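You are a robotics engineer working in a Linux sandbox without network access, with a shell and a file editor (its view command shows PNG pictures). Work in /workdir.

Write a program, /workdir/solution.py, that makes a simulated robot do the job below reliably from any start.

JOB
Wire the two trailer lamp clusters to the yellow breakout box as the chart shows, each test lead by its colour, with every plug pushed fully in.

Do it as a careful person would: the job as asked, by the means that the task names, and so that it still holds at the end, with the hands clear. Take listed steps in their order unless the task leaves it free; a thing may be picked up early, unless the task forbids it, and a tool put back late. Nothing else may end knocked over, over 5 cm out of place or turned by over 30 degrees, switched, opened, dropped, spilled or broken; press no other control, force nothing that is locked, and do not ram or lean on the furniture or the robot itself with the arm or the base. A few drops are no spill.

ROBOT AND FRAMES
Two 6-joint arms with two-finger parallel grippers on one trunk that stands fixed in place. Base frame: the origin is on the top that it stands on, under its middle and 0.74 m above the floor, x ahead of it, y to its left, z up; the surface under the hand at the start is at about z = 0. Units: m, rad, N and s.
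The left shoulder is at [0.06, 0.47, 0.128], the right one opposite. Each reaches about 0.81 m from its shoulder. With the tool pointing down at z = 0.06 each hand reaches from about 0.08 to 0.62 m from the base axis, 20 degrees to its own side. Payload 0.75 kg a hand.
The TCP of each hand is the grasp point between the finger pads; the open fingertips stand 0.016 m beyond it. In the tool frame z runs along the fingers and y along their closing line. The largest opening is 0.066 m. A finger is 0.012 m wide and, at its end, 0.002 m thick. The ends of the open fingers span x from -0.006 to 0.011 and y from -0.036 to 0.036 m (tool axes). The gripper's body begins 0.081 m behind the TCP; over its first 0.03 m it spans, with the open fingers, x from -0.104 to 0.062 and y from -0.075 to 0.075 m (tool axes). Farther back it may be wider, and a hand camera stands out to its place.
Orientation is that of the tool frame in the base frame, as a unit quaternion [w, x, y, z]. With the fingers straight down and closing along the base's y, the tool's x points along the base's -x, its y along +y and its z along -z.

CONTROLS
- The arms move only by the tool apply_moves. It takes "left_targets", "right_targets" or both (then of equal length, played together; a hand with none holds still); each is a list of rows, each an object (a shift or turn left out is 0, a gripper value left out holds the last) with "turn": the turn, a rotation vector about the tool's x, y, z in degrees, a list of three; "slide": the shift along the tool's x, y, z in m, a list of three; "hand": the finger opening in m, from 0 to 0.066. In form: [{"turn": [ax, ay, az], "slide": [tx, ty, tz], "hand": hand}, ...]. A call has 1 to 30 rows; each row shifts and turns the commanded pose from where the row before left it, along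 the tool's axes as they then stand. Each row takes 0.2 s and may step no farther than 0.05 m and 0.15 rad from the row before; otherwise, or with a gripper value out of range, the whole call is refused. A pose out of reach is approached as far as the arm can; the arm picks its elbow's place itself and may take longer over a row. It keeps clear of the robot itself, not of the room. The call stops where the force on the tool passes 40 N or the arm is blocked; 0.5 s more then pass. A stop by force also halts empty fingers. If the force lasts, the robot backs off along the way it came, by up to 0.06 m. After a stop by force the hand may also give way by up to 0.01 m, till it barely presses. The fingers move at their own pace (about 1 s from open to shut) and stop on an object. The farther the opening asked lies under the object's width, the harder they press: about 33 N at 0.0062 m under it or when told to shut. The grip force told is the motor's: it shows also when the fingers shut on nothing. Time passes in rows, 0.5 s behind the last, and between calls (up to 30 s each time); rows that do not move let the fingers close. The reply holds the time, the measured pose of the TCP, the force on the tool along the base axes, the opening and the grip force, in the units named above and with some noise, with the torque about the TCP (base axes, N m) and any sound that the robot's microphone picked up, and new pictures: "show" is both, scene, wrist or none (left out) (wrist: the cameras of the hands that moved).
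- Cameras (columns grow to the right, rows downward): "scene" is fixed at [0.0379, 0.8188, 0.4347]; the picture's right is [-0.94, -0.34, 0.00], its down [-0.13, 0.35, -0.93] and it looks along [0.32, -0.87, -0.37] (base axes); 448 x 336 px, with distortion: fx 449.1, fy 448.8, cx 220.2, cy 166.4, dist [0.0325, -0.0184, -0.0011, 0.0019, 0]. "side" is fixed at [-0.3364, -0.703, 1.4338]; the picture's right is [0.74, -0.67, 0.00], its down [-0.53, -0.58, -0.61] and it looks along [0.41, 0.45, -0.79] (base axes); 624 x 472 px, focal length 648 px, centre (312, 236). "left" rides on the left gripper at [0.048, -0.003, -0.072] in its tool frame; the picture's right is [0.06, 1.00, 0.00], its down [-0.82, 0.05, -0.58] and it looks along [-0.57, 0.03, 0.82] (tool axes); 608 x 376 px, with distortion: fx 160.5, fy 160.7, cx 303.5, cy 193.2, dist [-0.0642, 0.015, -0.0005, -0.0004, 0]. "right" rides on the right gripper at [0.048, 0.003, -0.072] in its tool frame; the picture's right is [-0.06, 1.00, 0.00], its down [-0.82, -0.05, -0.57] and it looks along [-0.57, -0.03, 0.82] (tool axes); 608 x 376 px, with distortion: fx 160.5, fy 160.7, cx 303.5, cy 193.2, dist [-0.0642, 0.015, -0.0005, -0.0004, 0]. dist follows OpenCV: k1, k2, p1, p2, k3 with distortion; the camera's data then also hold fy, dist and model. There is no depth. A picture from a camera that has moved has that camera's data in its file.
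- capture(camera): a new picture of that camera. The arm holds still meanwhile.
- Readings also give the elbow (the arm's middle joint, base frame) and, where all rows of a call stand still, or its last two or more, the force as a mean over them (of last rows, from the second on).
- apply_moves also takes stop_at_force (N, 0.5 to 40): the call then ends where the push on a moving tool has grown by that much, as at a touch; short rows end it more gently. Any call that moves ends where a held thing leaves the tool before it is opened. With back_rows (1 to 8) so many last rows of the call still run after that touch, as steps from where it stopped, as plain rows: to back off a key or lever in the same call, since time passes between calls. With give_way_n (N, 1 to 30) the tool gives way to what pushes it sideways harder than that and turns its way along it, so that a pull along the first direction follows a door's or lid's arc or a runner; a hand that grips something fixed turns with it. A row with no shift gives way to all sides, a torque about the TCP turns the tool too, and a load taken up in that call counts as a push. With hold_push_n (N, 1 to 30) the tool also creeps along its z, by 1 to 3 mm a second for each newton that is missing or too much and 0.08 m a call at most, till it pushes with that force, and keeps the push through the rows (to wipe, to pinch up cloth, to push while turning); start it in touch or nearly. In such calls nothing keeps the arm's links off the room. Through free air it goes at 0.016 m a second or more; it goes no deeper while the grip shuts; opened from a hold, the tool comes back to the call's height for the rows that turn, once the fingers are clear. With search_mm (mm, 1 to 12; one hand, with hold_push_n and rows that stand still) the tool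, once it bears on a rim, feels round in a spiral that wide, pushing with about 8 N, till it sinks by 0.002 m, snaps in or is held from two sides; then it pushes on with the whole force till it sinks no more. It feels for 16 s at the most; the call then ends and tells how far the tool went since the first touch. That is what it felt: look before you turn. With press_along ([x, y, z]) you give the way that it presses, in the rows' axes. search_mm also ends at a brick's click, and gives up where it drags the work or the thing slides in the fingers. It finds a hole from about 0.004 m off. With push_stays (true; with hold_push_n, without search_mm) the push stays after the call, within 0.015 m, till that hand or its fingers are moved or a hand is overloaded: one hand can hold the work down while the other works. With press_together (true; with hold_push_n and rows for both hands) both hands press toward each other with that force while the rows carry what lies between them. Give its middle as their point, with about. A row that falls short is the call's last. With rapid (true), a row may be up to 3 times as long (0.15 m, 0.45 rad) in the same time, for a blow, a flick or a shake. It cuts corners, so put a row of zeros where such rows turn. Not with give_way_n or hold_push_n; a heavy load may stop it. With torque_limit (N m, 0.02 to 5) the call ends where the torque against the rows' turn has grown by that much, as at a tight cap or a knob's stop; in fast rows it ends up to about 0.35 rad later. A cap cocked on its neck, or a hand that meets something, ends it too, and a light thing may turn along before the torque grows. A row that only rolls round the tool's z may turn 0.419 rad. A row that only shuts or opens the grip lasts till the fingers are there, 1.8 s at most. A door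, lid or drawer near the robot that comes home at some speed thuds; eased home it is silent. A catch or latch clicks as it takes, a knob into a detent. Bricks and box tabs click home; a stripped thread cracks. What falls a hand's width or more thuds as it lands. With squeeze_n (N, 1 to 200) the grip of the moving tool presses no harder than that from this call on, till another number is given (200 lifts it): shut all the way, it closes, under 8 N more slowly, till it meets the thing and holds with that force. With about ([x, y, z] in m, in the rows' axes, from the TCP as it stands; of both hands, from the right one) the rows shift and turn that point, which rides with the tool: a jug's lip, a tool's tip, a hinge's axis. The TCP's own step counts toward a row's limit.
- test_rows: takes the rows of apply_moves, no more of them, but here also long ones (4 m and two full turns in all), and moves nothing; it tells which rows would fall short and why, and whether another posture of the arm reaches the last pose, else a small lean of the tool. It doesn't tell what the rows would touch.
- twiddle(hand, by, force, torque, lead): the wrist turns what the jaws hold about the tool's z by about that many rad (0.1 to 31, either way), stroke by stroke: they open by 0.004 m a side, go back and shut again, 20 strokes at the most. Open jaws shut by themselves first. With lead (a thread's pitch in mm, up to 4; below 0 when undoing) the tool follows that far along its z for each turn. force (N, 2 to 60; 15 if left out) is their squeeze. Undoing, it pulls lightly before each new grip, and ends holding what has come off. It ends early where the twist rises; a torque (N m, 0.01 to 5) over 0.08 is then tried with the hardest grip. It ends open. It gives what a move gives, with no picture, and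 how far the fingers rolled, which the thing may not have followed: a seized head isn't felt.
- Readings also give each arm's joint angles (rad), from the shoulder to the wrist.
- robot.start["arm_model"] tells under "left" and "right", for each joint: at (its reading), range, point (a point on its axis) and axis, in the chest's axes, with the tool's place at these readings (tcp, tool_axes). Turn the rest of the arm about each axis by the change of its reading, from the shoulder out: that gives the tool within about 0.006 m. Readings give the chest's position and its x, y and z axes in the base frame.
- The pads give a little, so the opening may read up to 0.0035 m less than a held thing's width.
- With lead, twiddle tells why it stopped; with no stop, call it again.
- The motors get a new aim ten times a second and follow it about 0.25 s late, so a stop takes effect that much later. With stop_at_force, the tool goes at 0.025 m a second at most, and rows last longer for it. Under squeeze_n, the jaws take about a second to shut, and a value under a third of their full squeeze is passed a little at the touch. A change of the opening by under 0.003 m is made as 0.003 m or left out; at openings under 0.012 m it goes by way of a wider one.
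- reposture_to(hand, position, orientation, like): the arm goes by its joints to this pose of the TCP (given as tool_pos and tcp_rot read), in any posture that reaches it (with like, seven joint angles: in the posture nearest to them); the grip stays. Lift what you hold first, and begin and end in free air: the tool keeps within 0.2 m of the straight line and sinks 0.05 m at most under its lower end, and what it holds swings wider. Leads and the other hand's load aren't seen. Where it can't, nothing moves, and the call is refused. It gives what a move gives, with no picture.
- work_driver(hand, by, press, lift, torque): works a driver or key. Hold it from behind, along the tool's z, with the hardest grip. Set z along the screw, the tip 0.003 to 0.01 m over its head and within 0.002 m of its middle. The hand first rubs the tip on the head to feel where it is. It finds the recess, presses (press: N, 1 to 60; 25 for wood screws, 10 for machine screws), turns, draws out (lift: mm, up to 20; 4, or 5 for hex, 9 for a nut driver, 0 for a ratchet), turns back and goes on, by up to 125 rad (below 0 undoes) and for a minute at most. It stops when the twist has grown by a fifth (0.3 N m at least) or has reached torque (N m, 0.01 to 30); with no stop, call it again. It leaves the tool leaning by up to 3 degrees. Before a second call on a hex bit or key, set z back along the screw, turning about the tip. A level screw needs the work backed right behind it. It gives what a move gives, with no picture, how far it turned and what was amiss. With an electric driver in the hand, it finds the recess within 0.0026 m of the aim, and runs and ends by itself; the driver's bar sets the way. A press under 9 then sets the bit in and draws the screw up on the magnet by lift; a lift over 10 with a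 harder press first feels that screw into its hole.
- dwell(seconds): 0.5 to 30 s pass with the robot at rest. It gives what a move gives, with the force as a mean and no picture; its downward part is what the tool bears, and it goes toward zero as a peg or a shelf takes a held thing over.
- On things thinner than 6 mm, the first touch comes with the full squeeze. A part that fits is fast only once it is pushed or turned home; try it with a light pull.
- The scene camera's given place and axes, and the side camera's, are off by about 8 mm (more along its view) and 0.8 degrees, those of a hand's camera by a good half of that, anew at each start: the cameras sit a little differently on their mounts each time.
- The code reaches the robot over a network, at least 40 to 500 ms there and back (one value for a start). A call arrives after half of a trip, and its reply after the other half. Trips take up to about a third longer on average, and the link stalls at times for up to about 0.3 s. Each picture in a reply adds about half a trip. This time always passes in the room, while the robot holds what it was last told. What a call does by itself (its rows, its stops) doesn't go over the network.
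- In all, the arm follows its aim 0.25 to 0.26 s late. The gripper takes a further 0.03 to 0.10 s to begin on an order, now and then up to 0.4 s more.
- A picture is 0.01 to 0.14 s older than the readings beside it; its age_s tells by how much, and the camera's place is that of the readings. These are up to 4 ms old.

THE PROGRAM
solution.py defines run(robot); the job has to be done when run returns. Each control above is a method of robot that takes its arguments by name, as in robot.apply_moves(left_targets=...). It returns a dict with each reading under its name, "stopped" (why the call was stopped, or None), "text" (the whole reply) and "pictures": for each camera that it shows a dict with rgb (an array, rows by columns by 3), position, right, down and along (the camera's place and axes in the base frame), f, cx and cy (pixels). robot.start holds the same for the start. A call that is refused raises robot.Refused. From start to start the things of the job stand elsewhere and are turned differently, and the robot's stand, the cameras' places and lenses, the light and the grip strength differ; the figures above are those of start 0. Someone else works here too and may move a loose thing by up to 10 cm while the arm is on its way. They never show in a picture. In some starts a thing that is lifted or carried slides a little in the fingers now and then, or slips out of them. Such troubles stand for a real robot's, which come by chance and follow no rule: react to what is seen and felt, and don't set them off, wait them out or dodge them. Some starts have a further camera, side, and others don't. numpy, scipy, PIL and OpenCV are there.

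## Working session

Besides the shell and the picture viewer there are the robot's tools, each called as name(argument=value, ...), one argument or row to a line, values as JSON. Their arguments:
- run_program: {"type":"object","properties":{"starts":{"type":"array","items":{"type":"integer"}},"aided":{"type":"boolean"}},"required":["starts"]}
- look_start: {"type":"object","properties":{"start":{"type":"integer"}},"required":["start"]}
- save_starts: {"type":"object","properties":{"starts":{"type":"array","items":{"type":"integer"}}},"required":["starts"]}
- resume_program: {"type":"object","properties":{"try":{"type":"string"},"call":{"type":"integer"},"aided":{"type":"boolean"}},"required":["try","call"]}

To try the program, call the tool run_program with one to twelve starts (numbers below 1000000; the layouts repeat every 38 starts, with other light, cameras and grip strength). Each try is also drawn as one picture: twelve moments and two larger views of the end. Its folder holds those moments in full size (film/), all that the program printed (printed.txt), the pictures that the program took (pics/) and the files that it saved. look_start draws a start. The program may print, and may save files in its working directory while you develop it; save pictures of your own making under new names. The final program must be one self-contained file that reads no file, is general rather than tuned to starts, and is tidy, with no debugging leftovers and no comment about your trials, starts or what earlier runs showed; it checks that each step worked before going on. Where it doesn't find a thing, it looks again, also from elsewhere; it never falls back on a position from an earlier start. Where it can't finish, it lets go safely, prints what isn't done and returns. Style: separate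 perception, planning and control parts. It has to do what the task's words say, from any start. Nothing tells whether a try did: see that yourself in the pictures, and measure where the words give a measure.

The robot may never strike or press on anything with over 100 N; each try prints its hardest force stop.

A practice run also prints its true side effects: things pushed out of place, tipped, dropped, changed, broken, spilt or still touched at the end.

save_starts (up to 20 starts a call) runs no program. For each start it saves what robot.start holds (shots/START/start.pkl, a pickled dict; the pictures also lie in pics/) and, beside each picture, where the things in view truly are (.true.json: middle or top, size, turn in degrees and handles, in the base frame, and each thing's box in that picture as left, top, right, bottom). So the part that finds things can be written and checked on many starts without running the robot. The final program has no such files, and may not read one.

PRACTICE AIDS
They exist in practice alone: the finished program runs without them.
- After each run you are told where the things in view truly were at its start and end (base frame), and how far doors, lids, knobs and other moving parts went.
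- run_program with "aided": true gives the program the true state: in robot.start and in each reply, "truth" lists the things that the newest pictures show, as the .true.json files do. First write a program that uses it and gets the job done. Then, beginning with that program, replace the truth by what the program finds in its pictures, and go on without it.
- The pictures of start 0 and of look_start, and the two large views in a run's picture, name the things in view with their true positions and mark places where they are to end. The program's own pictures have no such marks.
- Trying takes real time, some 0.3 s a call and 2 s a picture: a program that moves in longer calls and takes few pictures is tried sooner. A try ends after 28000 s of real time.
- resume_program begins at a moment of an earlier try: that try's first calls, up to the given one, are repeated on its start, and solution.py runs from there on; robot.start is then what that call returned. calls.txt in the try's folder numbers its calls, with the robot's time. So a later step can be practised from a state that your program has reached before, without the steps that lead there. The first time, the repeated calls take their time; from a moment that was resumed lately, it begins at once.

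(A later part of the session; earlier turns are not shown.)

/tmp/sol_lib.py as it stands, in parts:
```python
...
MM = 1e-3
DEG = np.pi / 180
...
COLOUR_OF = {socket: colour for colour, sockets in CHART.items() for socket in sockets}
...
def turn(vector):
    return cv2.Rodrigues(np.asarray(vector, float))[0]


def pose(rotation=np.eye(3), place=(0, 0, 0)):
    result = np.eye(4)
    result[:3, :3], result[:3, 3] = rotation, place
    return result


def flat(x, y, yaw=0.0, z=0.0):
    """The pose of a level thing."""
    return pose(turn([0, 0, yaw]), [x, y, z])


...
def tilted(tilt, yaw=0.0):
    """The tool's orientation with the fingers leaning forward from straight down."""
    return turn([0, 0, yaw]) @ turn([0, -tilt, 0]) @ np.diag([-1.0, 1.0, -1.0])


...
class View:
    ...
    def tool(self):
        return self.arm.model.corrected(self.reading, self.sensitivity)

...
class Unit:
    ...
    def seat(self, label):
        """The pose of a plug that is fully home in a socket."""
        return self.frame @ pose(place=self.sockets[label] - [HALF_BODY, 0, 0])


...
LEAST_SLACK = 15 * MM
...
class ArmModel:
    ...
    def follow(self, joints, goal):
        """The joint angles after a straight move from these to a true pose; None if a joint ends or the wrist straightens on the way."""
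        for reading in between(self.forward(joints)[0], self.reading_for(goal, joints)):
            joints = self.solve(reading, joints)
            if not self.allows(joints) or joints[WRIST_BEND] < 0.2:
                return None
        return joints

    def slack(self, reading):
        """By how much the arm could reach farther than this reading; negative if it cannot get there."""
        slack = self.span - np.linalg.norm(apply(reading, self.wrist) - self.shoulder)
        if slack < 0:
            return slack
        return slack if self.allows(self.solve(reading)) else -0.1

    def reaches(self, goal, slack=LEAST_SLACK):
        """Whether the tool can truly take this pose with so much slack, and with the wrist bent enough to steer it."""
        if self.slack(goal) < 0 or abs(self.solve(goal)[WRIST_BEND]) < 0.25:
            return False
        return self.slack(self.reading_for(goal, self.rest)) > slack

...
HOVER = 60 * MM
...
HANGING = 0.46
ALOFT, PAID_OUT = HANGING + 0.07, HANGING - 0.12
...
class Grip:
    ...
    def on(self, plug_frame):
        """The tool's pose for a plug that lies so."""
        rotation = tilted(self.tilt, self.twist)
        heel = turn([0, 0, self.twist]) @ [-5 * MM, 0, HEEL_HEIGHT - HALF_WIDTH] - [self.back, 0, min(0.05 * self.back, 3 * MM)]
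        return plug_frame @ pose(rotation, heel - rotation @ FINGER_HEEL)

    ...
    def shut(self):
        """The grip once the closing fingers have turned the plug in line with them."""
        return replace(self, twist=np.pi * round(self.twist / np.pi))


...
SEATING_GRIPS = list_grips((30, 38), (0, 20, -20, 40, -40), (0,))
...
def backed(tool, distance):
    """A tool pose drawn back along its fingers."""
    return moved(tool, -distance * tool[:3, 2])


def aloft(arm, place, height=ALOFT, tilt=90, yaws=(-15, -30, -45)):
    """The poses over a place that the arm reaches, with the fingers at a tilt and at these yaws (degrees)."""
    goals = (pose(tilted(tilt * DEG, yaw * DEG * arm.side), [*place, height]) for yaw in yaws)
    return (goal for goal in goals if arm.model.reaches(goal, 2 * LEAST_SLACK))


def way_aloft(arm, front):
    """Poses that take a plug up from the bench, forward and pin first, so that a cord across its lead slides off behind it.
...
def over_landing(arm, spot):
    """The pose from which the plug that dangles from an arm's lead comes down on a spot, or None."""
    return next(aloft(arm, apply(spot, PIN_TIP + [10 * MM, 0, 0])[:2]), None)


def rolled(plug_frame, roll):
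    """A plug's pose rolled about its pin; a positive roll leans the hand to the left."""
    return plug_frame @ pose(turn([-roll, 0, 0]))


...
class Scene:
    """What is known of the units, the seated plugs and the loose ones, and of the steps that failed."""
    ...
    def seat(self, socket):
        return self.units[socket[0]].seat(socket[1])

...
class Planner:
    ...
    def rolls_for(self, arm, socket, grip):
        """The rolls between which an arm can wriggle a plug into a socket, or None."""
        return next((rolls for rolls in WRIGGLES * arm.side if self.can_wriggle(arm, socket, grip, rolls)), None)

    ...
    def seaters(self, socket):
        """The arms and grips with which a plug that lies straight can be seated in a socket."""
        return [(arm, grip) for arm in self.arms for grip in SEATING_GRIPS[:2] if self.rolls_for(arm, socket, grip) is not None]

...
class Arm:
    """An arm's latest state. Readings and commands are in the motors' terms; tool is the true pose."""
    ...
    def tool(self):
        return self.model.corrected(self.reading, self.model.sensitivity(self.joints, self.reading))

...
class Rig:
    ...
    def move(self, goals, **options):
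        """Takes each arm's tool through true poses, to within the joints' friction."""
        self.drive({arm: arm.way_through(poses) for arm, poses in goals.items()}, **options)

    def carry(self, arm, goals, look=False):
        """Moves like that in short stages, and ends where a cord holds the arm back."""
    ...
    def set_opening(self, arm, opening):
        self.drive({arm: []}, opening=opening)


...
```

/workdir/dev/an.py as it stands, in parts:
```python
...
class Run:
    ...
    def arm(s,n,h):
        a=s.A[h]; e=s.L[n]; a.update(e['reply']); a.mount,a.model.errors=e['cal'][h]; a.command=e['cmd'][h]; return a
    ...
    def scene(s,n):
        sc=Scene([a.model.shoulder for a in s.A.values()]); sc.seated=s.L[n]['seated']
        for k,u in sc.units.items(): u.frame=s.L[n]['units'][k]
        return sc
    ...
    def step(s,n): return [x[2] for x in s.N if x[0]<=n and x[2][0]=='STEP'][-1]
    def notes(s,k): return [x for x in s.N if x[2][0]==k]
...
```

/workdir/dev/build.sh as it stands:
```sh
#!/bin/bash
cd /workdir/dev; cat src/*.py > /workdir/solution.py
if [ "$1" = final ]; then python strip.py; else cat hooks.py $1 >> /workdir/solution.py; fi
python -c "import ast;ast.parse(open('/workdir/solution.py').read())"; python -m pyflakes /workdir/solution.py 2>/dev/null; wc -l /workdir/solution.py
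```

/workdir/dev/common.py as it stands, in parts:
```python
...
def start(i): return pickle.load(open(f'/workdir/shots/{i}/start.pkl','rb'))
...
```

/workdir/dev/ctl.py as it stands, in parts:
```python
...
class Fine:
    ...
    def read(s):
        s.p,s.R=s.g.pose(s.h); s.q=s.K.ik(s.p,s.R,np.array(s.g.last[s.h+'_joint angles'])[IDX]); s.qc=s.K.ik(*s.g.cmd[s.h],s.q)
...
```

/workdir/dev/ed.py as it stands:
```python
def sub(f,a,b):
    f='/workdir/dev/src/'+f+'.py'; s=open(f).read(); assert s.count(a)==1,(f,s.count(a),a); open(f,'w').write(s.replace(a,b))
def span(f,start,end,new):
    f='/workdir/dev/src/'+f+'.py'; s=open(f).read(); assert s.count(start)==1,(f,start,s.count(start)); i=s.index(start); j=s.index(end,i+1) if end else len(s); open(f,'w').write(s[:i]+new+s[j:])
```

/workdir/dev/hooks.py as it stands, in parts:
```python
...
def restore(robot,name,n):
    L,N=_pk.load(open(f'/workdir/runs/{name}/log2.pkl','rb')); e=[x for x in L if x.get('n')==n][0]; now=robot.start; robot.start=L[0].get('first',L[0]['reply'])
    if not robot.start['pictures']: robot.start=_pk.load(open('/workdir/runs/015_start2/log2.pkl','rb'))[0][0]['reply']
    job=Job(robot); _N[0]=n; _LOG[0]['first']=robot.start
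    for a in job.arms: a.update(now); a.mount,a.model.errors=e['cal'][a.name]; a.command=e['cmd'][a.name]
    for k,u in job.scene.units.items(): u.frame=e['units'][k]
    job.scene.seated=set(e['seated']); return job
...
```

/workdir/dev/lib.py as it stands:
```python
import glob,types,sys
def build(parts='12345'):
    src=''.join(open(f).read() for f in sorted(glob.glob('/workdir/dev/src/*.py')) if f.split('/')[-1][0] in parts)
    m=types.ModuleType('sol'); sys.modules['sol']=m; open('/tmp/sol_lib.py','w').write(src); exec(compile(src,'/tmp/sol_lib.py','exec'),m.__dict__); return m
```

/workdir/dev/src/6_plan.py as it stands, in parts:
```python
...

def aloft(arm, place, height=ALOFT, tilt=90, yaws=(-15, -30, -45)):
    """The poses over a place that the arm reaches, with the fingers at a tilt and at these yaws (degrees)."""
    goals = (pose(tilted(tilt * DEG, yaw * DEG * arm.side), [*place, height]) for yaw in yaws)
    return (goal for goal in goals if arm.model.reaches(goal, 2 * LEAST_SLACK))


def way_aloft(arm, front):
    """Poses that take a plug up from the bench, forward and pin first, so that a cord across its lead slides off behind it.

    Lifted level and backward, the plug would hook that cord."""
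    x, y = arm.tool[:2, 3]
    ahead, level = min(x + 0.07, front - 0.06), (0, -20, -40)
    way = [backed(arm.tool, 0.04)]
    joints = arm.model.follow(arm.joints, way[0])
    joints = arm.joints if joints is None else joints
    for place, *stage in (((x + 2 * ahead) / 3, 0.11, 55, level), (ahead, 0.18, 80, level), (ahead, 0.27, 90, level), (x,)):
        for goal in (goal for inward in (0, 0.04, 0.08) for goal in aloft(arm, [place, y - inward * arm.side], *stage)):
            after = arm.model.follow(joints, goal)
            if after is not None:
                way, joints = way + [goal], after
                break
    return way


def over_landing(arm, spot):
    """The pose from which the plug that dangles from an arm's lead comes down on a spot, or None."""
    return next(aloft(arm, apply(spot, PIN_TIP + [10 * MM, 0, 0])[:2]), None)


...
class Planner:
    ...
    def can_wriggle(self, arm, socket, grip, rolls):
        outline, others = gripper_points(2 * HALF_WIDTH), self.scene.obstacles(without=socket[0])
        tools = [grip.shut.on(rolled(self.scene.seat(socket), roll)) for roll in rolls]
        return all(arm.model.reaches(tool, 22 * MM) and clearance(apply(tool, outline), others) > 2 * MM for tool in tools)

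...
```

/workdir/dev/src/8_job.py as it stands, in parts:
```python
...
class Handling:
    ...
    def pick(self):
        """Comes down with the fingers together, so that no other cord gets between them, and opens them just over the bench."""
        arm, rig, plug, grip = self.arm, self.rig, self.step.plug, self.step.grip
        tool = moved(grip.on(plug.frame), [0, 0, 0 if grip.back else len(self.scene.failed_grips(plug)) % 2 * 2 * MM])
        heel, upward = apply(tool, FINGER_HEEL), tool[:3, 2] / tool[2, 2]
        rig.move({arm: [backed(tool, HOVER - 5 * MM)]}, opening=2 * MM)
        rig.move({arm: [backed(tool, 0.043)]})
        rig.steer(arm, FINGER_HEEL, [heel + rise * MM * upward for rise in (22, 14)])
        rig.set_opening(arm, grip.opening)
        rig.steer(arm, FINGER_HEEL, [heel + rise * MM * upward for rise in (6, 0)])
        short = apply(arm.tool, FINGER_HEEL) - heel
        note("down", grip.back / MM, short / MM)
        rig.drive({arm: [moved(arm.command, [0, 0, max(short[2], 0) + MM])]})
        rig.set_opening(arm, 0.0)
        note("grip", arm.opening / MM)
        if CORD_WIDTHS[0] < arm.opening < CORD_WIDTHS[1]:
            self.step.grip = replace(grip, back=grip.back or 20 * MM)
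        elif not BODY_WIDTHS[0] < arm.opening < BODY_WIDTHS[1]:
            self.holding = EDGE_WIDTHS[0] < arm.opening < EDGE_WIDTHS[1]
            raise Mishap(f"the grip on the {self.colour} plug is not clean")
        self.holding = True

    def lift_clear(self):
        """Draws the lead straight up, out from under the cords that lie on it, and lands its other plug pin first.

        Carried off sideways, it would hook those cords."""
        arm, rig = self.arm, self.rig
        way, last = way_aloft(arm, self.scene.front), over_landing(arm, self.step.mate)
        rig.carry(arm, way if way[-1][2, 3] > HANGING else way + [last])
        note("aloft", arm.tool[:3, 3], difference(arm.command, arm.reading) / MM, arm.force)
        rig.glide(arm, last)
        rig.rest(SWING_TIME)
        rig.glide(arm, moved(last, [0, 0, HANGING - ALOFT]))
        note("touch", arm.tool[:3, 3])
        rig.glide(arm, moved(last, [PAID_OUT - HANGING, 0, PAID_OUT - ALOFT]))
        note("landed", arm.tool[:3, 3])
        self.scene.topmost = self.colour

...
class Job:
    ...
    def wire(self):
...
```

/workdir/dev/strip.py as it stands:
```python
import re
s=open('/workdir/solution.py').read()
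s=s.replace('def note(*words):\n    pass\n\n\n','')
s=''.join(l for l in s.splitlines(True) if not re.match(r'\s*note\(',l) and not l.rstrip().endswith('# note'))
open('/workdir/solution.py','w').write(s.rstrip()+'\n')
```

```bash
cd /workdir/dev; mkdir -p old054; cp src/* old054/; cat > e.py <<'EOF'
from ed import *
sub('6_plan','''tools = [grip.shut.on(rolled(self.scene.seat(socket), roll)) for roll in rolls]''','''tools = [grip.shut.on(rolled(self.scene.seat(socket), roll)) for roll in np.linspace(*rolls, 3)]''')
span('6_plan','def way_aloft(','def over_landing','''def way_aloft(arm, front, forward):
    """Poses that take a plug up from the bench.

    Forward and pin up, it sheds a cord that crosses behind the fingers; backward and pin down, one that lies ahead of them."""
    x, y = arm.tool[:2, 3]
    ahead, behind, level = min(x + 0.07, front - 0.06), min(x - 0.05, front - 0.14), (0, -20, -40)
    stages = [((x + 2 * ahead) / 3, 0.11, 55), (ahead, 0.18, 80)] if forward else [(behind, 0.07, 0), (behind, 0.23, 10)]
    way = [backed(arm.tool, 0.04)]
    joints = arm.model.follow(arm.joints, way[0])
    joints = arm.joints if joints is None else joints
    for place, *stage in [(*stage, level) for stage in stages + [(ahead, 0.27, 90)]] + [(x,)]:
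        for goal in (goal for inward in (0, 0.04, 0.08) for goal in aloft(arm, [place, y - inward * arm.side], *stage)):
            after = arm.model.follow(joints, goal)
            if after is not None:
                way, joints = way + [goal], after
                break
    return way


''')
sub('8_job','''        way, last = way_aloft(arm, self.scene.front), over_landing(arm, self.step.mate)
        rig.carry(arm, way if way[-1][2, 3] > HANGING else way + [last])
''','''        last, by_body = over_landing(arm, self.step.mate), not self.step.grip.back
        ways = [way_aloft(arm, self.scene.front, forward) for forward in (by_body, not by_body)]
        first, second = (way if way[-1][2, 3] > HANGING else way + [last] for way in ways)
        try:
            rig.carry(arm, first)
        except Snag:
            rig.move({arm: first[:1]})
            rig.carry(arm, second)
''')
sub('8_job','''        rig.move({arm: [backed(tool, HOVER - 5 * MM)]}, opening=2 * MM)
''','''        rig.move({arm: [backed(tool, 2 * HOVER)]})
        rig.set_opening(arm, 2 * MM)
''')
EOF
python e.py; cat > d13.py <<'EOF'
from an import *
S=lib.build('12345678'); from sol import *
import re,time,collections
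st=start(0); arms=[Arm(st,h) for h in('left','right')]
done=set()
for f in sorted(glob.glob('../runs/03[789]_*/notes.txt')+glob.glob('../runs/04[0-3]_*/notes.txt')):
    k=int(f.split('start')[1].split('/')[0])%38
    L=open(f).read().splitlines(); c=[l for l in L if ' calibrated ' in l]
    if k in done or not c: continue
    done.add(k); U=eval(c[0].split()[-1]); arms=[Arm(start(k),h) for h in('left','right')]
    sc=Scene([a.model.shoulder for a in arms]); pl=Planner(sc,arms)
    for u,x in zip(sc.units.values(),U): u.frame=flat(x[0],x[1],x[2]*DEG)
    o=[]
    for s in COLOUR_OF:
        sc.seated=set(COLOUR_OF)-{s}; o.append(len(pl.seaters(s)))
    if min(o)<2 or k==32: print(k,o,[pl.rolls_for(arms[0],('left','TURN'),g)/DEG for g in SEATING_GRIPS[:2]])
# ways for all logged picks
C=collections.Counter()
for d in sorted(glob.glob('../runs/054_*')):
    R=Run(d.split('/')[-1])
    for x in R.notes('grip'):
        n=x[0]; a=R.arm(n,R.step(n)[2]); fr=R.scene(n).front
        up=backed(a.tool,2*HOVER); ok=a.model.follow(a.joints,up) is not None
        k=(len(way_aloft(a,fr,True)),len(way_aloft(a,fr,False)),ok,bool(a.model.slack(up)>0.012)); C[k]+=1
        if k!=(5,5,True,True): print(d[-9:],n,a.name,a.tool[:3,3]*100,k,a.joints)
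print(C)
EOF
python d13.py
```

```text
Traceback (most recent call last):
  File "/workdir/dev/d13.py", line 16, in <module>
    if min(o)<2 or k==32: print(k,o,[pl.rolls_for(arms[0],('left','TURN'),g)/DEG for g in SEATING_GRIPS[:2]])
                                     ~~~~~~~~~~~~~~~~~~~~~~~~~~~~~~~~~~~~~~~^~~~
TypeError: unsupported operand type(s) for /: 'NoneType' and 'float'
```

```bash
cd /workdir/dev; sed -i "s|,g)/DEG for g in SEATING_GRIPS\[:2\]\])|,g) is not None and pl.rolls_for(arms[0],('left','TURN'),g)/DEG for g in SEATING_GRIPS[:2]],U)|" d13.py; python d13.py
```

```text
17 [2, 2, 2, 1, 2, 2, 4, 2, 3, 4, 3, 2] [False, False] ((0.475, 0.304, 2.47), (0.44, 0.0978, -0.78), (0.446, -0.113, -2.24))
14 [2, 2, 2, 1, 2, 2, 4, 2, 2, 2, 3, 2] [False, False] ((0.472, 0.307, 7.86), (0.45, 0.102, 0.238), (0.476, -0.105, -3.96))
32 [2, 2, 2, 2, 2, 2, 4, 4, 2, 4, 3, 4] [False, False] ((0.435, 0.348, 2.35), (0.403, 0.146, -0.495), (0.404, -0.063, -6.19))
start1003 26 right [33.6 15.6  2.3] (4, 2, True, True) [ 1.3  1.1  0.6 -0.5  1.   0.9]
start1003 423 left [ 36.8 -10.7   2.4] (4, 2, True, True) [ 1.3  1.   0.7 -0.6  1.1  1.2]
start1003 578 right [38.5  7.7  2.3] (4, 2, True, True) [ 1.1  0.8  1.2 -0.4  0.6  0.6]
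start1017 106 right [30.7 14.   2.3] (4, 2, True, True) [ 1.3  1.1  0.6 -0.5  1.2  0.9]
start1017 457 left [34.7 -8.4  2.3] (4, 2, True, True) [ 1.2  1.   0.7 -0.5  1.3  1.3]
start1017 488 left [34.5 -8.5  2.3] (4, 2, True, True) [ 1.2  1.   0.7 -0.5  1.3  1.3]
start1017 519 left [33.5 -8.5  2.3] (4, 2, True, True) [ 1.3  0.9  0.9 -0.6  1.2  1.4]
start1017 553 left [ 36.4 -13.    2.3] (4, 2, True, True) [ 1.2  1.   0.8 -0.5  1.   1. ]
start1017 587 left [38.5 -7.1  2.2] (4, 2, True, True) [ 1.2  1.1  0.6 -0.6  1.3  1.4]
start1017 618 left [38.1 -7.1  2.5] (4, 2, True, True) [ 1.2  1.   0.8 -0.4  1.2  1.2]
start1017 711 left [33.  -3.4  2.2] (5, 4, True, True) [ 1.1  0.6  1.5 -0.3  0.6  0.6]
start1017 919 left [33.8 -0.8  2.4] (5, 4, True, True) [ 1.2  0.8  1.2 -0.5  1.2  1.6]
start1018 26 left [ 30.6 -11.1   2.3] (4, 2, True, True) [ 1.3  0.9  0.9 -0.4  1.   1. ]
start1018 472 right [26.9  6.2  2.2] (5, 4, True, True) [ 1.2  0.6  1.5  0.2  0.6 -0.4]
start1020 163 right [35.3  8.   2.2] (4, 2, True, False) [ 1.2  1.1  0.6 -0.5  1.3  1.3]
start1020 302 left [ 19.8 -11.4   1.9] (4, 2, True, True) [ 1.5  0.9  0.9 -0.6  1.2  1.4]
_start110 26 left [ 30.4 -11.4   2.2] (4, 2, True, True) [ 1.3  0.9  0.8 -0.5  1.1  1. ]
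_start110 521 right [36.3 12.1  2.3] (4, 2, True, True) [ 1.2  1.   0.8 -0.5  1.   1. ]
_start112 140 left [26.2 -5.9  2.3] (5, 4, True, True) [ 1.3  0.7  1.4 -0.5  0.9  1.1]
_start112 279 left [32.6 -1.3  2.1] (5, 4, True, True) [ 1.3  0.8  1.  -0.5  1.4  1.8]
_start112 552 right [24.3  5.6  2.3] (5, 4, True, True) [ 1.3  0.6  1.6 -0.4  0.7  0.7]
4_start78 26 left [37.2 -5.8  2.4] (4, 2, True, True) [ 1.2  1.   0.8 -0.5  1.2  1.4]
4_start78 389 left [32.2 -4.7  2.2] (5, 4, True, True) [ 1.3  0.9  1.  -0.5  1.2  1.6]
4_start84 26 left [ 30.3 -11.9   2.3] (4, 2, True, True) [ 1.4  1.1  0.6 -0.6  1.2  1.4]
4_start84 390 left [35.   2.1  2.2] (5, 5, True, False) [ 1.2  0.9  1.  -0.5  1.5  2. ]
4_start84 507 right [28.1  5.6  2.3] (5, 4, True, True) [ 1.1  0.6  1.5  0.1  0.6 -0.1]
Counter({(5, 5, True, True): 105, (4, 2, True, True): 16, (5, 4, True, True): 8, (4, 2, True, False): 1, (5, 5, True, False): 1})
```

```bash
cd /workdir/dev; cat > e.py <<'EOF'
from ed import *
span('6_plan','def aloft(','def way_aloft','''def aloft(arm, place, height=ALOFT, tilt=90, swings=(15, 30, 45)):
    """The poses over a place that the arm reaches, with the fingers at a tilt and swung away from its shoulder (degrees)."""
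    axis = -arm.side * np.array([0, 0, 1] if tilt > 45 else [1, 0, 0])
    goals = (pose(turn(swing * DEG * axis) @ tilted(tilt * DEG), [*place, height]) for swing in swings)
    return (goal for goal in goals if arm.model.reaches(goal, 2 * LEAST_SLACK))


''')
sub('6_plan','ahead, behind, level = min(x + 0.07, front - 0.06), min(x - 0.05, front - 0.14), (0, -20, -40)','ahead, behind = min(x + 0.07, front - 0.06), min(x - 0.05, front - 0.14)')
sub('6_plan','[(*stage, level) for stage','[(*stage, (0, 20, 40)) for stage')
EOF
python e.py; cat > d14.py <<'EOF'
from an import *
import collections
C=collections.Counter()
for d in sorted(glob.glob('../runs/054_*')):
    R=Run(d.split('/')[-1])
    for x in R.notes('grip'):
        n=x[0]; a=R.arm(n,R.step(n)[2]); fr=R.scene(n).front; w=way_aloft(a,fr,False)
        k=(len(way_aloft(a,fr,True)),len(w)); C[k]+=1
        if k!=(5,5) and C[k]<8: print(d[-9:],n,a.name,a.tool[:3,3]*100,k,[np.r_[g[:3,3]*100,g[1,2]*10].round().astype(int).tolist() for g in w[1:]])
print(C)
EOF
python d14.py
```

```text
start1003 26 right [33.6 15.6  2.3] (4, 3) [[29, 16, 7, 6], [38, 16, 27, 6]]
start1003 423 left [ 36.8 -10.7   2.4] (4, 4) [[30, -11, 7, -6], [30, -11, 23, -6], [38, -11, 27, -3]]
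start1003 578 right [38.5  7.7  2.3] (4, 4) [[30, 8, 7, 3], [30, 8, 23, 6], [38, 8, 27, 3]]
start1017 106 right [30.7 14.   2.3] (4, 4) [[26, 14, 7, 6], [26, 14, 23, 6], [38, 14, 27, 3]]
start1017 457 left [34.7 -8.4  2.3] (4, 4) [[30, -8, 7, -3], [30, -8, 23, -6], [39, -8, 27, -3]]
start1017 488 left [34.5 -8.5  2.3] (4, 4) [[29, -9, 7, -3], [29, -9, 23, -6], [39, -9, 27, -3]]
start1017 519 left [33.5 -8.5  2.3] (4, 4) [[28, -9, 7, -3], [28, -9, 23, -6], [39, -9, 27, -3]]
start1017 553 left [ 36.4 -13.    2.3] (4, 3) [[31, -13, 7, -6], [39, -13, 27, -3]]
start1017 587 left [38.5 -7.1  2.2] (4, 4) [[31, -7, 7, -3], [31, -7, 23, -6], [39, -7, 27, -3]]
Counter({(5, 5): 114, (4, 4): 15, (4, 3): 2})
```

```bash
cd /workdir/dev; cat > x_lift.py <<'EOF'
MOST_STEPS=2
def _run(robot):
    name,n=('054_start1017',447) if robot.start['time_s']<1000 else ('054_start1020',587)
    job=restore(robot,name,n); job.wire()
EOF
./build.sh x_lift.py
```

```text
2106 /workdir/solution.py
```

resume_program(
  try="054_start1017",
  call=447,
  aided=true,
)

```text
start 1017: the program ran to its end; ended at 1024 s after 147 calls; force stops 0; side effects: none; picture: runs/055_start1017/film.png
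truly, at the start (base frame, m): yellow test lead middle [0.26, 0.087, 0.003]; yellow plug middle [0.367, 0.12, 0.007], turned -93.0 degrees; yellow plug middle [0.388, 0.077, 0.007], turned -86.0 degrees; blue test lead middle [0.242, -0.142, 0.003]; blue plug middle [0.35, -0.085, 0.007], turned -73.0 degrees; blue plug middle [0.363, -0.131, 0.007], turned -78.0 degrees; black test lead middle [0.224, 0.291, 0.003]; black plug middle [0.344, 0.307, 0.007], turned -94.0 degrees; black plug middle [0.34, 0.257, 0.007], turned -94.0 degrees; brown test lead middle [0.275, 0.187, 0.003]; brown plug middle [0.395, 0.208, 0.007], turned -92.0 degrees; brown plug middle [0.393, 0.158, 0.007], turned -92.0 degrees; red test lead middle [0.263, -0.189, 0.003]; red plug middle [0.384, -0.211, 0.007], turned -102.0 degrees; red plug middle [0.361, -0.255, 0.007], turned -112.0 degrees; green test lead middle [0.254, 0.039, 0.003]
truly, at the end (base frame, m): yellow test lead middle [0.34, 0.203, 0.019]; yellow plug middle [0.433, 0.099, 0.036], turned 91.0 degrees; yellow plug middle [0.458, 0.306, 0.036], turned -94.0 degrees; blue test lead middle [0.331, 0.15, 0.018]; blue plug middle [0.452, 0.214, 0.036], turned -94.0 degrees; blue plug middle [0.434, 0.065, 0.036], turned -89.0 degrees; black test lead middle [0.338, 0.193, 0.014]; black plug middle [0.455, 0.26, 0.036], turned -94.0 degrees; black plug middle [0.432, 0.133, 0.036], turned -88.0 degrees; brown test lead middle [0.346, -0.115, 0.048]; brown plug middle [0.462, -0.162, 0.036], turned -87.0 degrees; brown plug middle [0.437, -0.037, 0.036], turned -88.0 degrees; red test lead middle [0.288, -0.087, 0.002]; red plug middle [0.407, -0.06, 0.007], turned -118.0 degrees; red plug middle [0.354, -0.227,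 0.007], turned -153.0 degrees; green test lead middle [0.379, 0.095, 0.018]
seated 8 steps 2 pushes 2 mishaps 0 calls 594 t 1023.9 cpu 28
```

```bash
cd /workdir/dev; cat ../runs/055_start1017/notes.txt | cut -c1-170
```

```text
457 t814 plugs 6 ((blu,35,-9,12,0.73),(blu,36,-13,11,0.715),(red,36,-25,-24,0.811),(red,39,-21,-11,0.789),(gre,41,-3,-68,0.825))
457 t814 STEP blue left (left,FOG) (0.352,-0.0865) 12 (30,-20,0) (0,-24) 2.75 0.113 (0.32,0.06)
458 t820 hover (0.87,(0.5,2),4)
458 t820 shaft (0.0612,0.0904,0.187,0.221)
466 t830 down 0 (-1.36,-1.61,2.22)
468 t832 grip 12
474 t838 load 11.2 (0.402,-0.0742,0.165)
484 t847 aloft (0.361,0.0495,0.51) (-3.55,10,19.9,-33.5,-16,5.77) (1.3,0.7,-6.6)
487 t869 touch (0.36,0.0517,0.444)
488 t874 landed (0.238,0.0595,0.337)
498 t883 hold 12 (4.91,-0.826,0.671)
500 t886 locate 4 (-0.593,1.56,-0.317) -0.431
504 t890 near (0.109,-0.298,1.07) (-21.7,1.85,-0.165)
509 t895 aim 3.3 (-2.78,0.263,0.363) -3.78
510 t896 depth 0.44 0
533 t933 push 0.4 5:2.3 5:4.2 5:6.1 5:7.4 5:8.1 6:8.5 7:8.8 8:9.6 9:10.3 10:11.2 10:12.0 12.5 SNAP
546 t961 plugs 6 ((blu,33,10,-35,0.875),(red,36,-22,-62,0.804),(red,41,-6,-26,0.739),(gre,41,-3,-67,0.811))
546 t961 STEP blue left (box,54G) (0.327,0.0955) -35 (30,0,0) (0,24) -19.9 0.00522 False
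547 t966 hover (0.977,(1.5,0.5),1)
547 t966 shaft (0.000471,0.0608,0.0656,0.0692)
555 t975 down 0 (-0.709,1.3,-0.512)
557 t977 grip 12
562 t982 hold 12 (0.661,-0.0758,1.2)
564 t986 locate 6 (0.497,0.27,0.772) 0.028
568 t990 near (0.0844,0.615,-0.304) (-23.2,-1.95,-1.58)
571 t992 aim 5 (-4.63,-0.749,-0.0759) -2.84
572 t993 depth 0.894 0
587 t1017 push 0.9 5:3.7 5:7.7 5:9.6 5:10.5 5:11.3 6:11.9 7:13.3 14.1 SNAP
```

```bash
cd /workdir/dev; sed -i 's/^MOST_STEPS=2/MOST_STEPS=1; MOST_LOAD=8.8/' x_lift.py; ./build.sh x_lift.py
```

```text
2106 /workdir/solution.py
```

resume_program(
  try="054_start1017",
  call=447,
  aided=true,
)

```text
start 1017: the program ran to its end; ended at 937 s after 92 calls; force stops 0; side effects: none; picture: runs/056_start1017/film.png
truly, at the start (base frame, m): yellow test lead middle [0.26, 0.087, 0.003]; yellow plug middle [0.367, 0.12, 0.007], turned -93.0 degrees; yellow plug middle [0.388, 0.077, 0.007], turned -86.0 degrees; blue test lead middle [0.242, -0.142, 0.003]; blue plug middle [0.35, -0.085, 0.007], turned -73.0 degrees; blue plug middle [0.363, -0.131, 0.007], turned -78.0 degrees; black test lead middle [0.224, 0.291, 0.003]; black plug middle [0.344, 0.307, 0.007], turned -94.0 degrees; black plug middle [0.34, 0.257, 0.007], turned -94.0 degrees; brown test lead middle [0.275, 0.187, 0.003]; brown plug middle [0.395, 0.208, 0.007], turned -92.0 degrees; brown plug middle [0.393, 0.158, 0.007], turned -92.0 degrees; red test lead middle [0.263, -0.189, 0.003]; red plug middle [0.384, -0.211, 0.007], turned -102.0 degrees; red plug middle [0.361, -0.255, 0.007], turned -112.0 degrees; green test lead middle [0.254, 0.039, 0.003]
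truly, at the end (base frame, m): yellow test lead middle [0.34, 0.202, 0.02]; yellow plug middle [0.433, 0.099, 0.036], turned 91.0 degrees; yellow plug middle [0.458, 0.306, 0.036], turned -94.0 degrees; blue test lead middle [0.297, 0.212, 0.011]; blue plug middle [0.452, 0.213, 0.036], turned -93.0 degrees; blue plug middle [0.325, 0.09, 0.007], turned -127.0 degrees; black test lead middle [0.338, 0.192, 0.014]; black plug middle [0.455, 0.26, 0.036], turned -94.0 degrees; black plug middle [0.432, 0.133, 0.036], turned -88.0 degrees; brown test lead middle [0.345, -0.115, 0.043]; brown plug middle [0.462, -0.162, 0.036], turned -87.0 degrees; brown plug middle [0.437, -0.037, 0.036], turned -88.0 degrees; red test lead middle [0.306, -0.073, 0.003]; red plug middle [0.418, -0.097, 0.007], turned -136.0 degrees; red plug middle [0.356, -0.209, 0.007], turned -156.0 degrees; green test lead middle [0.379, 0.095, 0.019]
seated 7 steps 1 pushes 1 mishaps 0 calls 539 t 936.9 cpu 17
```

```bash
cd /workdir/dev; cat ../runs/056_start1017/notes.txt | cut -c1-170; sed -i 's/^MOST_STEPS=1; MOST_LOAD=8.8/MOST_STEPS=4/' x_lift.py; ./build.sh x_lift.py
```

```text
457 t814 plugs 6 ((blu,35,-9,12,0.72),(blu,36,-13,11,0.628),(red,36,-25,-23,0.812),(red,39,-21,-12,0.789),(gre,41,-3,-67,0.816))
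457 t814 STEP blue left (left,FOG) (0.352,-0.0875) 12 (30,-20,0) (0,-24) 2.88 0.119 (0.32,0.06)
458 t822 hover (0.856,(0,3),4)
458 t822 shaft (0.0515,0.0895,0.191,0.211)
466 t831 down 0 (-1.44,-1.97,2.3)
468 t834 grip 12
474 t840 load 10.6 (0.402,-0.0741,0.167)
474 t840 snag (-0.652,0.0628,38.4,-48.4,-40.1,-6.83) (4.3,-13,-9.6) (0.402,-0.0741,0.167)
492 t860 aloft (0.362,0.0485,0.509) (-4.95,11,21.2,-37.5,-12.9,1.57) (1.3,-1.2,-5.6)
495 t882 touch (0.36,0.0527,0.444)
496 t886 landed (0.238,0.059,0.337)
506 t896 hold 12 (4.74,-0.838,0.612)
508 t899 locate 4 (-0.506,1.12,-0.0738) -0.388
512 t903 near (0.0681,0.261,0.4) (-23,1.15,-0.877)
517 t907 aim 3.3 (-3.14,0.584,0.321) -3.02
518 t908 depth 0.0561 0
532 t930 push 0.1 5:0.4 5:5.8 5:8.2 5:9.3 5:10.1 6:11.3 6:12.5 12.5 SNAP
2106 /workdir/solution.py
```

resume_program(
  try="054_start1020",
  call=587,
  aided=true,
)

```text
start 1020: the program ran to its end; ended at 1715 s after 249 calls; force stops 0; side effects: none; picture: runs/057_start1020/film.png
truly, at the start (base frame, m): yellow test lead middle [0.192, 0.211, 0.003]; yellow plug middle [0.313, 0.221, 0.007], turned -97.0 degrees; yellow plug middle [0.306, 0.171, 0.007], turned -97.0 degrees; blue test lead middle [0.151, -0.007, 0.003]; blue plug middle [0.267, 0.03, 0.007], turned -84.0 degrees; blue plug middle [0.272, -0.02, 0.007], turned -84.0 degrees; black test lead middle [0.246, 0.494, 0.003]; black plug middle [0.355, 0.443, 0.007], turned -127.0 degrees; black plug middle [0.325, 0.403, 0.007], turned -127.0 degrees; brown test lead middle [0.215, 0.31, 0.003]; brown plug middle [0.332, 0.34, 0.007], turned -88.0 degrees; brown plug middle [0.334, 0.29, 0.007], turned -88.0 degrees; red test lead middle [0.115, -0.099, 0.003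]; red plug middle [0.229, -0.057, 0.007], turned -82.0 degrees; red plug middle [0.236, -0.107, 0.007], turned -82.0 degrees; green test lead middle [0.237, 0.108, 0.003]
truly, at the end (base frame, m): yellow test lead middle [0.297, 0.302, 0.027]; yellow plug middle [0.415, 0.398, 0.036], turned 93.0 degrees; yellow plug middle [0.387, 0.201, 0.036], turned 90.0 degrees; blue test lead middle [0.302, 0.259, 0.026]; blue plug middle [0.387, 0.167, 0.036], turned -90.0 degrees; blue plug middle [0.42, 0.306, 0.036], turned -85.0 degrees; black test lead middle [0.265, 0.326, 0.027]; black plug middle [0.278, 0.199, 0.007], turned 62.0 degrees; black plug middle [0.418, 0.352, 0.036], turned -87.0 degrees; brown test lead middle [0.273, 0.01, 0.018]; brown plug middle [0.387, 0.065, 0.036], turned -90.0 degrees; brown plug middle [0.389, -0.057, 0.036], turned -96.0 degrees; red test lead middle [0.277, 0.065, 0.021]; red plug middle [0.395, -0.012, 0.036], turned 84.0 degrees; red plug middle [0.387, 0.133, 0.036], turned 90.0 degrees; green test lead middle [0.279, -0.001, 0.016]
seated 11 steps 4 pushes 3 mishaps 0 calls 836 t 1714.7 cpu 51
```

```bash
cd /workdir/dev; grep -vE " (near|locate|aim|depth|hover|touch|landed) " ../runs/057_start1020/notes.txt | cut -c1-170
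```

```text
593 t1249 plugs 2 ((yel,31,22,-7,0.79),(yel,31,17,-8,0.787),(bla,33,40,-37,0.745),(bla,36,44,-37,0.677))
593 t1249 STEP yellow left (left,TURN) (0.315,0.217) -7 (30,0,0) (0,-24) 0.464 0.0104 (0.243,0.197)
594 t1264 shaft (0.283,0.122,0.0694,0.0692)
602 t1276 down 32 (-1.28,2.46,-0.559)
604 t1279 grip 2.2
620 t1301 aloft (0.279,0.22,0.522) (-1.17,2.77,7.67,-13.2,-7.93,1.75) (1.1,4.9,-7.8)
625 t1328 aside (1.25,(0.183,0.107))
641 t1355 plugs 2 ((yel,23,18,-5,0.797),(yel,19,11,2,0.774),(bla,33,40,-38,0.725),(bla,36,44,-35,0.676))
641 t1355 STEP yellow left (box,L) (0.229,0.182) -5 (30,0,0) (0,-24) -19.9 0.00522 False
642 t1364 shaft (0,0.0608,0.0656,0.0692)
650 t1376 down 0 (0.324,-0.329,-0.165)
652 t1379 grip 11.8
657 t1386 hold 11.8 (0.332,-1.42,2.46)
685 t1435 push 0.4 5:4.7 5:8.0 5:9.0 5:9.3 6:9.7 7:10.4 8:11.1 9:12.2 9:13.1 13.1 SNAP
696 t1464 plugs 4 ((yel,19,10,-25,0.812),(bla,33,40,-36,0.715),(bla,36,44,-35,0.678))
696 t1464 STEP yellow left (left,TURN) (0.19,0.099) -25 (30,0,0) (0,-24) -20 0.00104 False
697 t1472 shaft (0.00165,0.0608,0.0656,0.0692)
705 t1484 down 0 (0.626,-0.0754,0.41)
707 t1487 grip 11.8
719 t1501 hold 11.8 (-0.259,-2.11,1.8)
746 t1548 push 1.0 5:2.7 5:5.8 5:6.9 5:7.4 6:8.0 7:8.5 8:9.5 8:10.8 11.6 SNAP
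755 t1564 plugs 2 ((bla,33,40,-36,0.73),(bla,36,44,-37,0.67))
755 t1564 STEP black left (left,TAIL) (0.328,0.399) -36 (30,0,0) (0,-24) 0.306 0 (0.272,0.196)
756 t1571 shaft (0,0.0608,0.0656,0.0692)
764 t1584 down 0 (-2.43,0.827,-1.5)
766 t1587 grip 11.8
781 t1606 aloft (0.327,0.404,0.522) (-3.24,-1.06,8.39,0.439,-16.3,-1.67) (-1.3,1.8,-10.1)
796 t1647 hold 11.8 (3.4,0.411,4.13)
829 t1706 push 1.0 5:2.7 5:4.9 5:7.5 5:8.4 5:8.8 6:9.1 7:9.7 8:10.1 9:10.9 9:12.2 9:13.0 13.0 SNAP
```

```bash
cd /workdir/dev; cat build.sh; ./build.sh final; wc -l ../solution.py; grep -n "note\|open(\|pickle\|truth" ../solution.py | head -20
```

```text
#!/bin/bash
cd /workdir/dev; cat src/*.py > /workdir/solution.py
if [ "$1" = final ]; then python strip.py; else cat hooks.py $1 >> /workdir/solution.py; fi
python -c "import ast;ast.parse(open('/workdir/solution.py').read())"; python -m pyflakes /workdir/solution.py 2>/dev/null; wc -l /workdir/solution.py
2007 /workdir/solution.py
2007 ../solution.py
```

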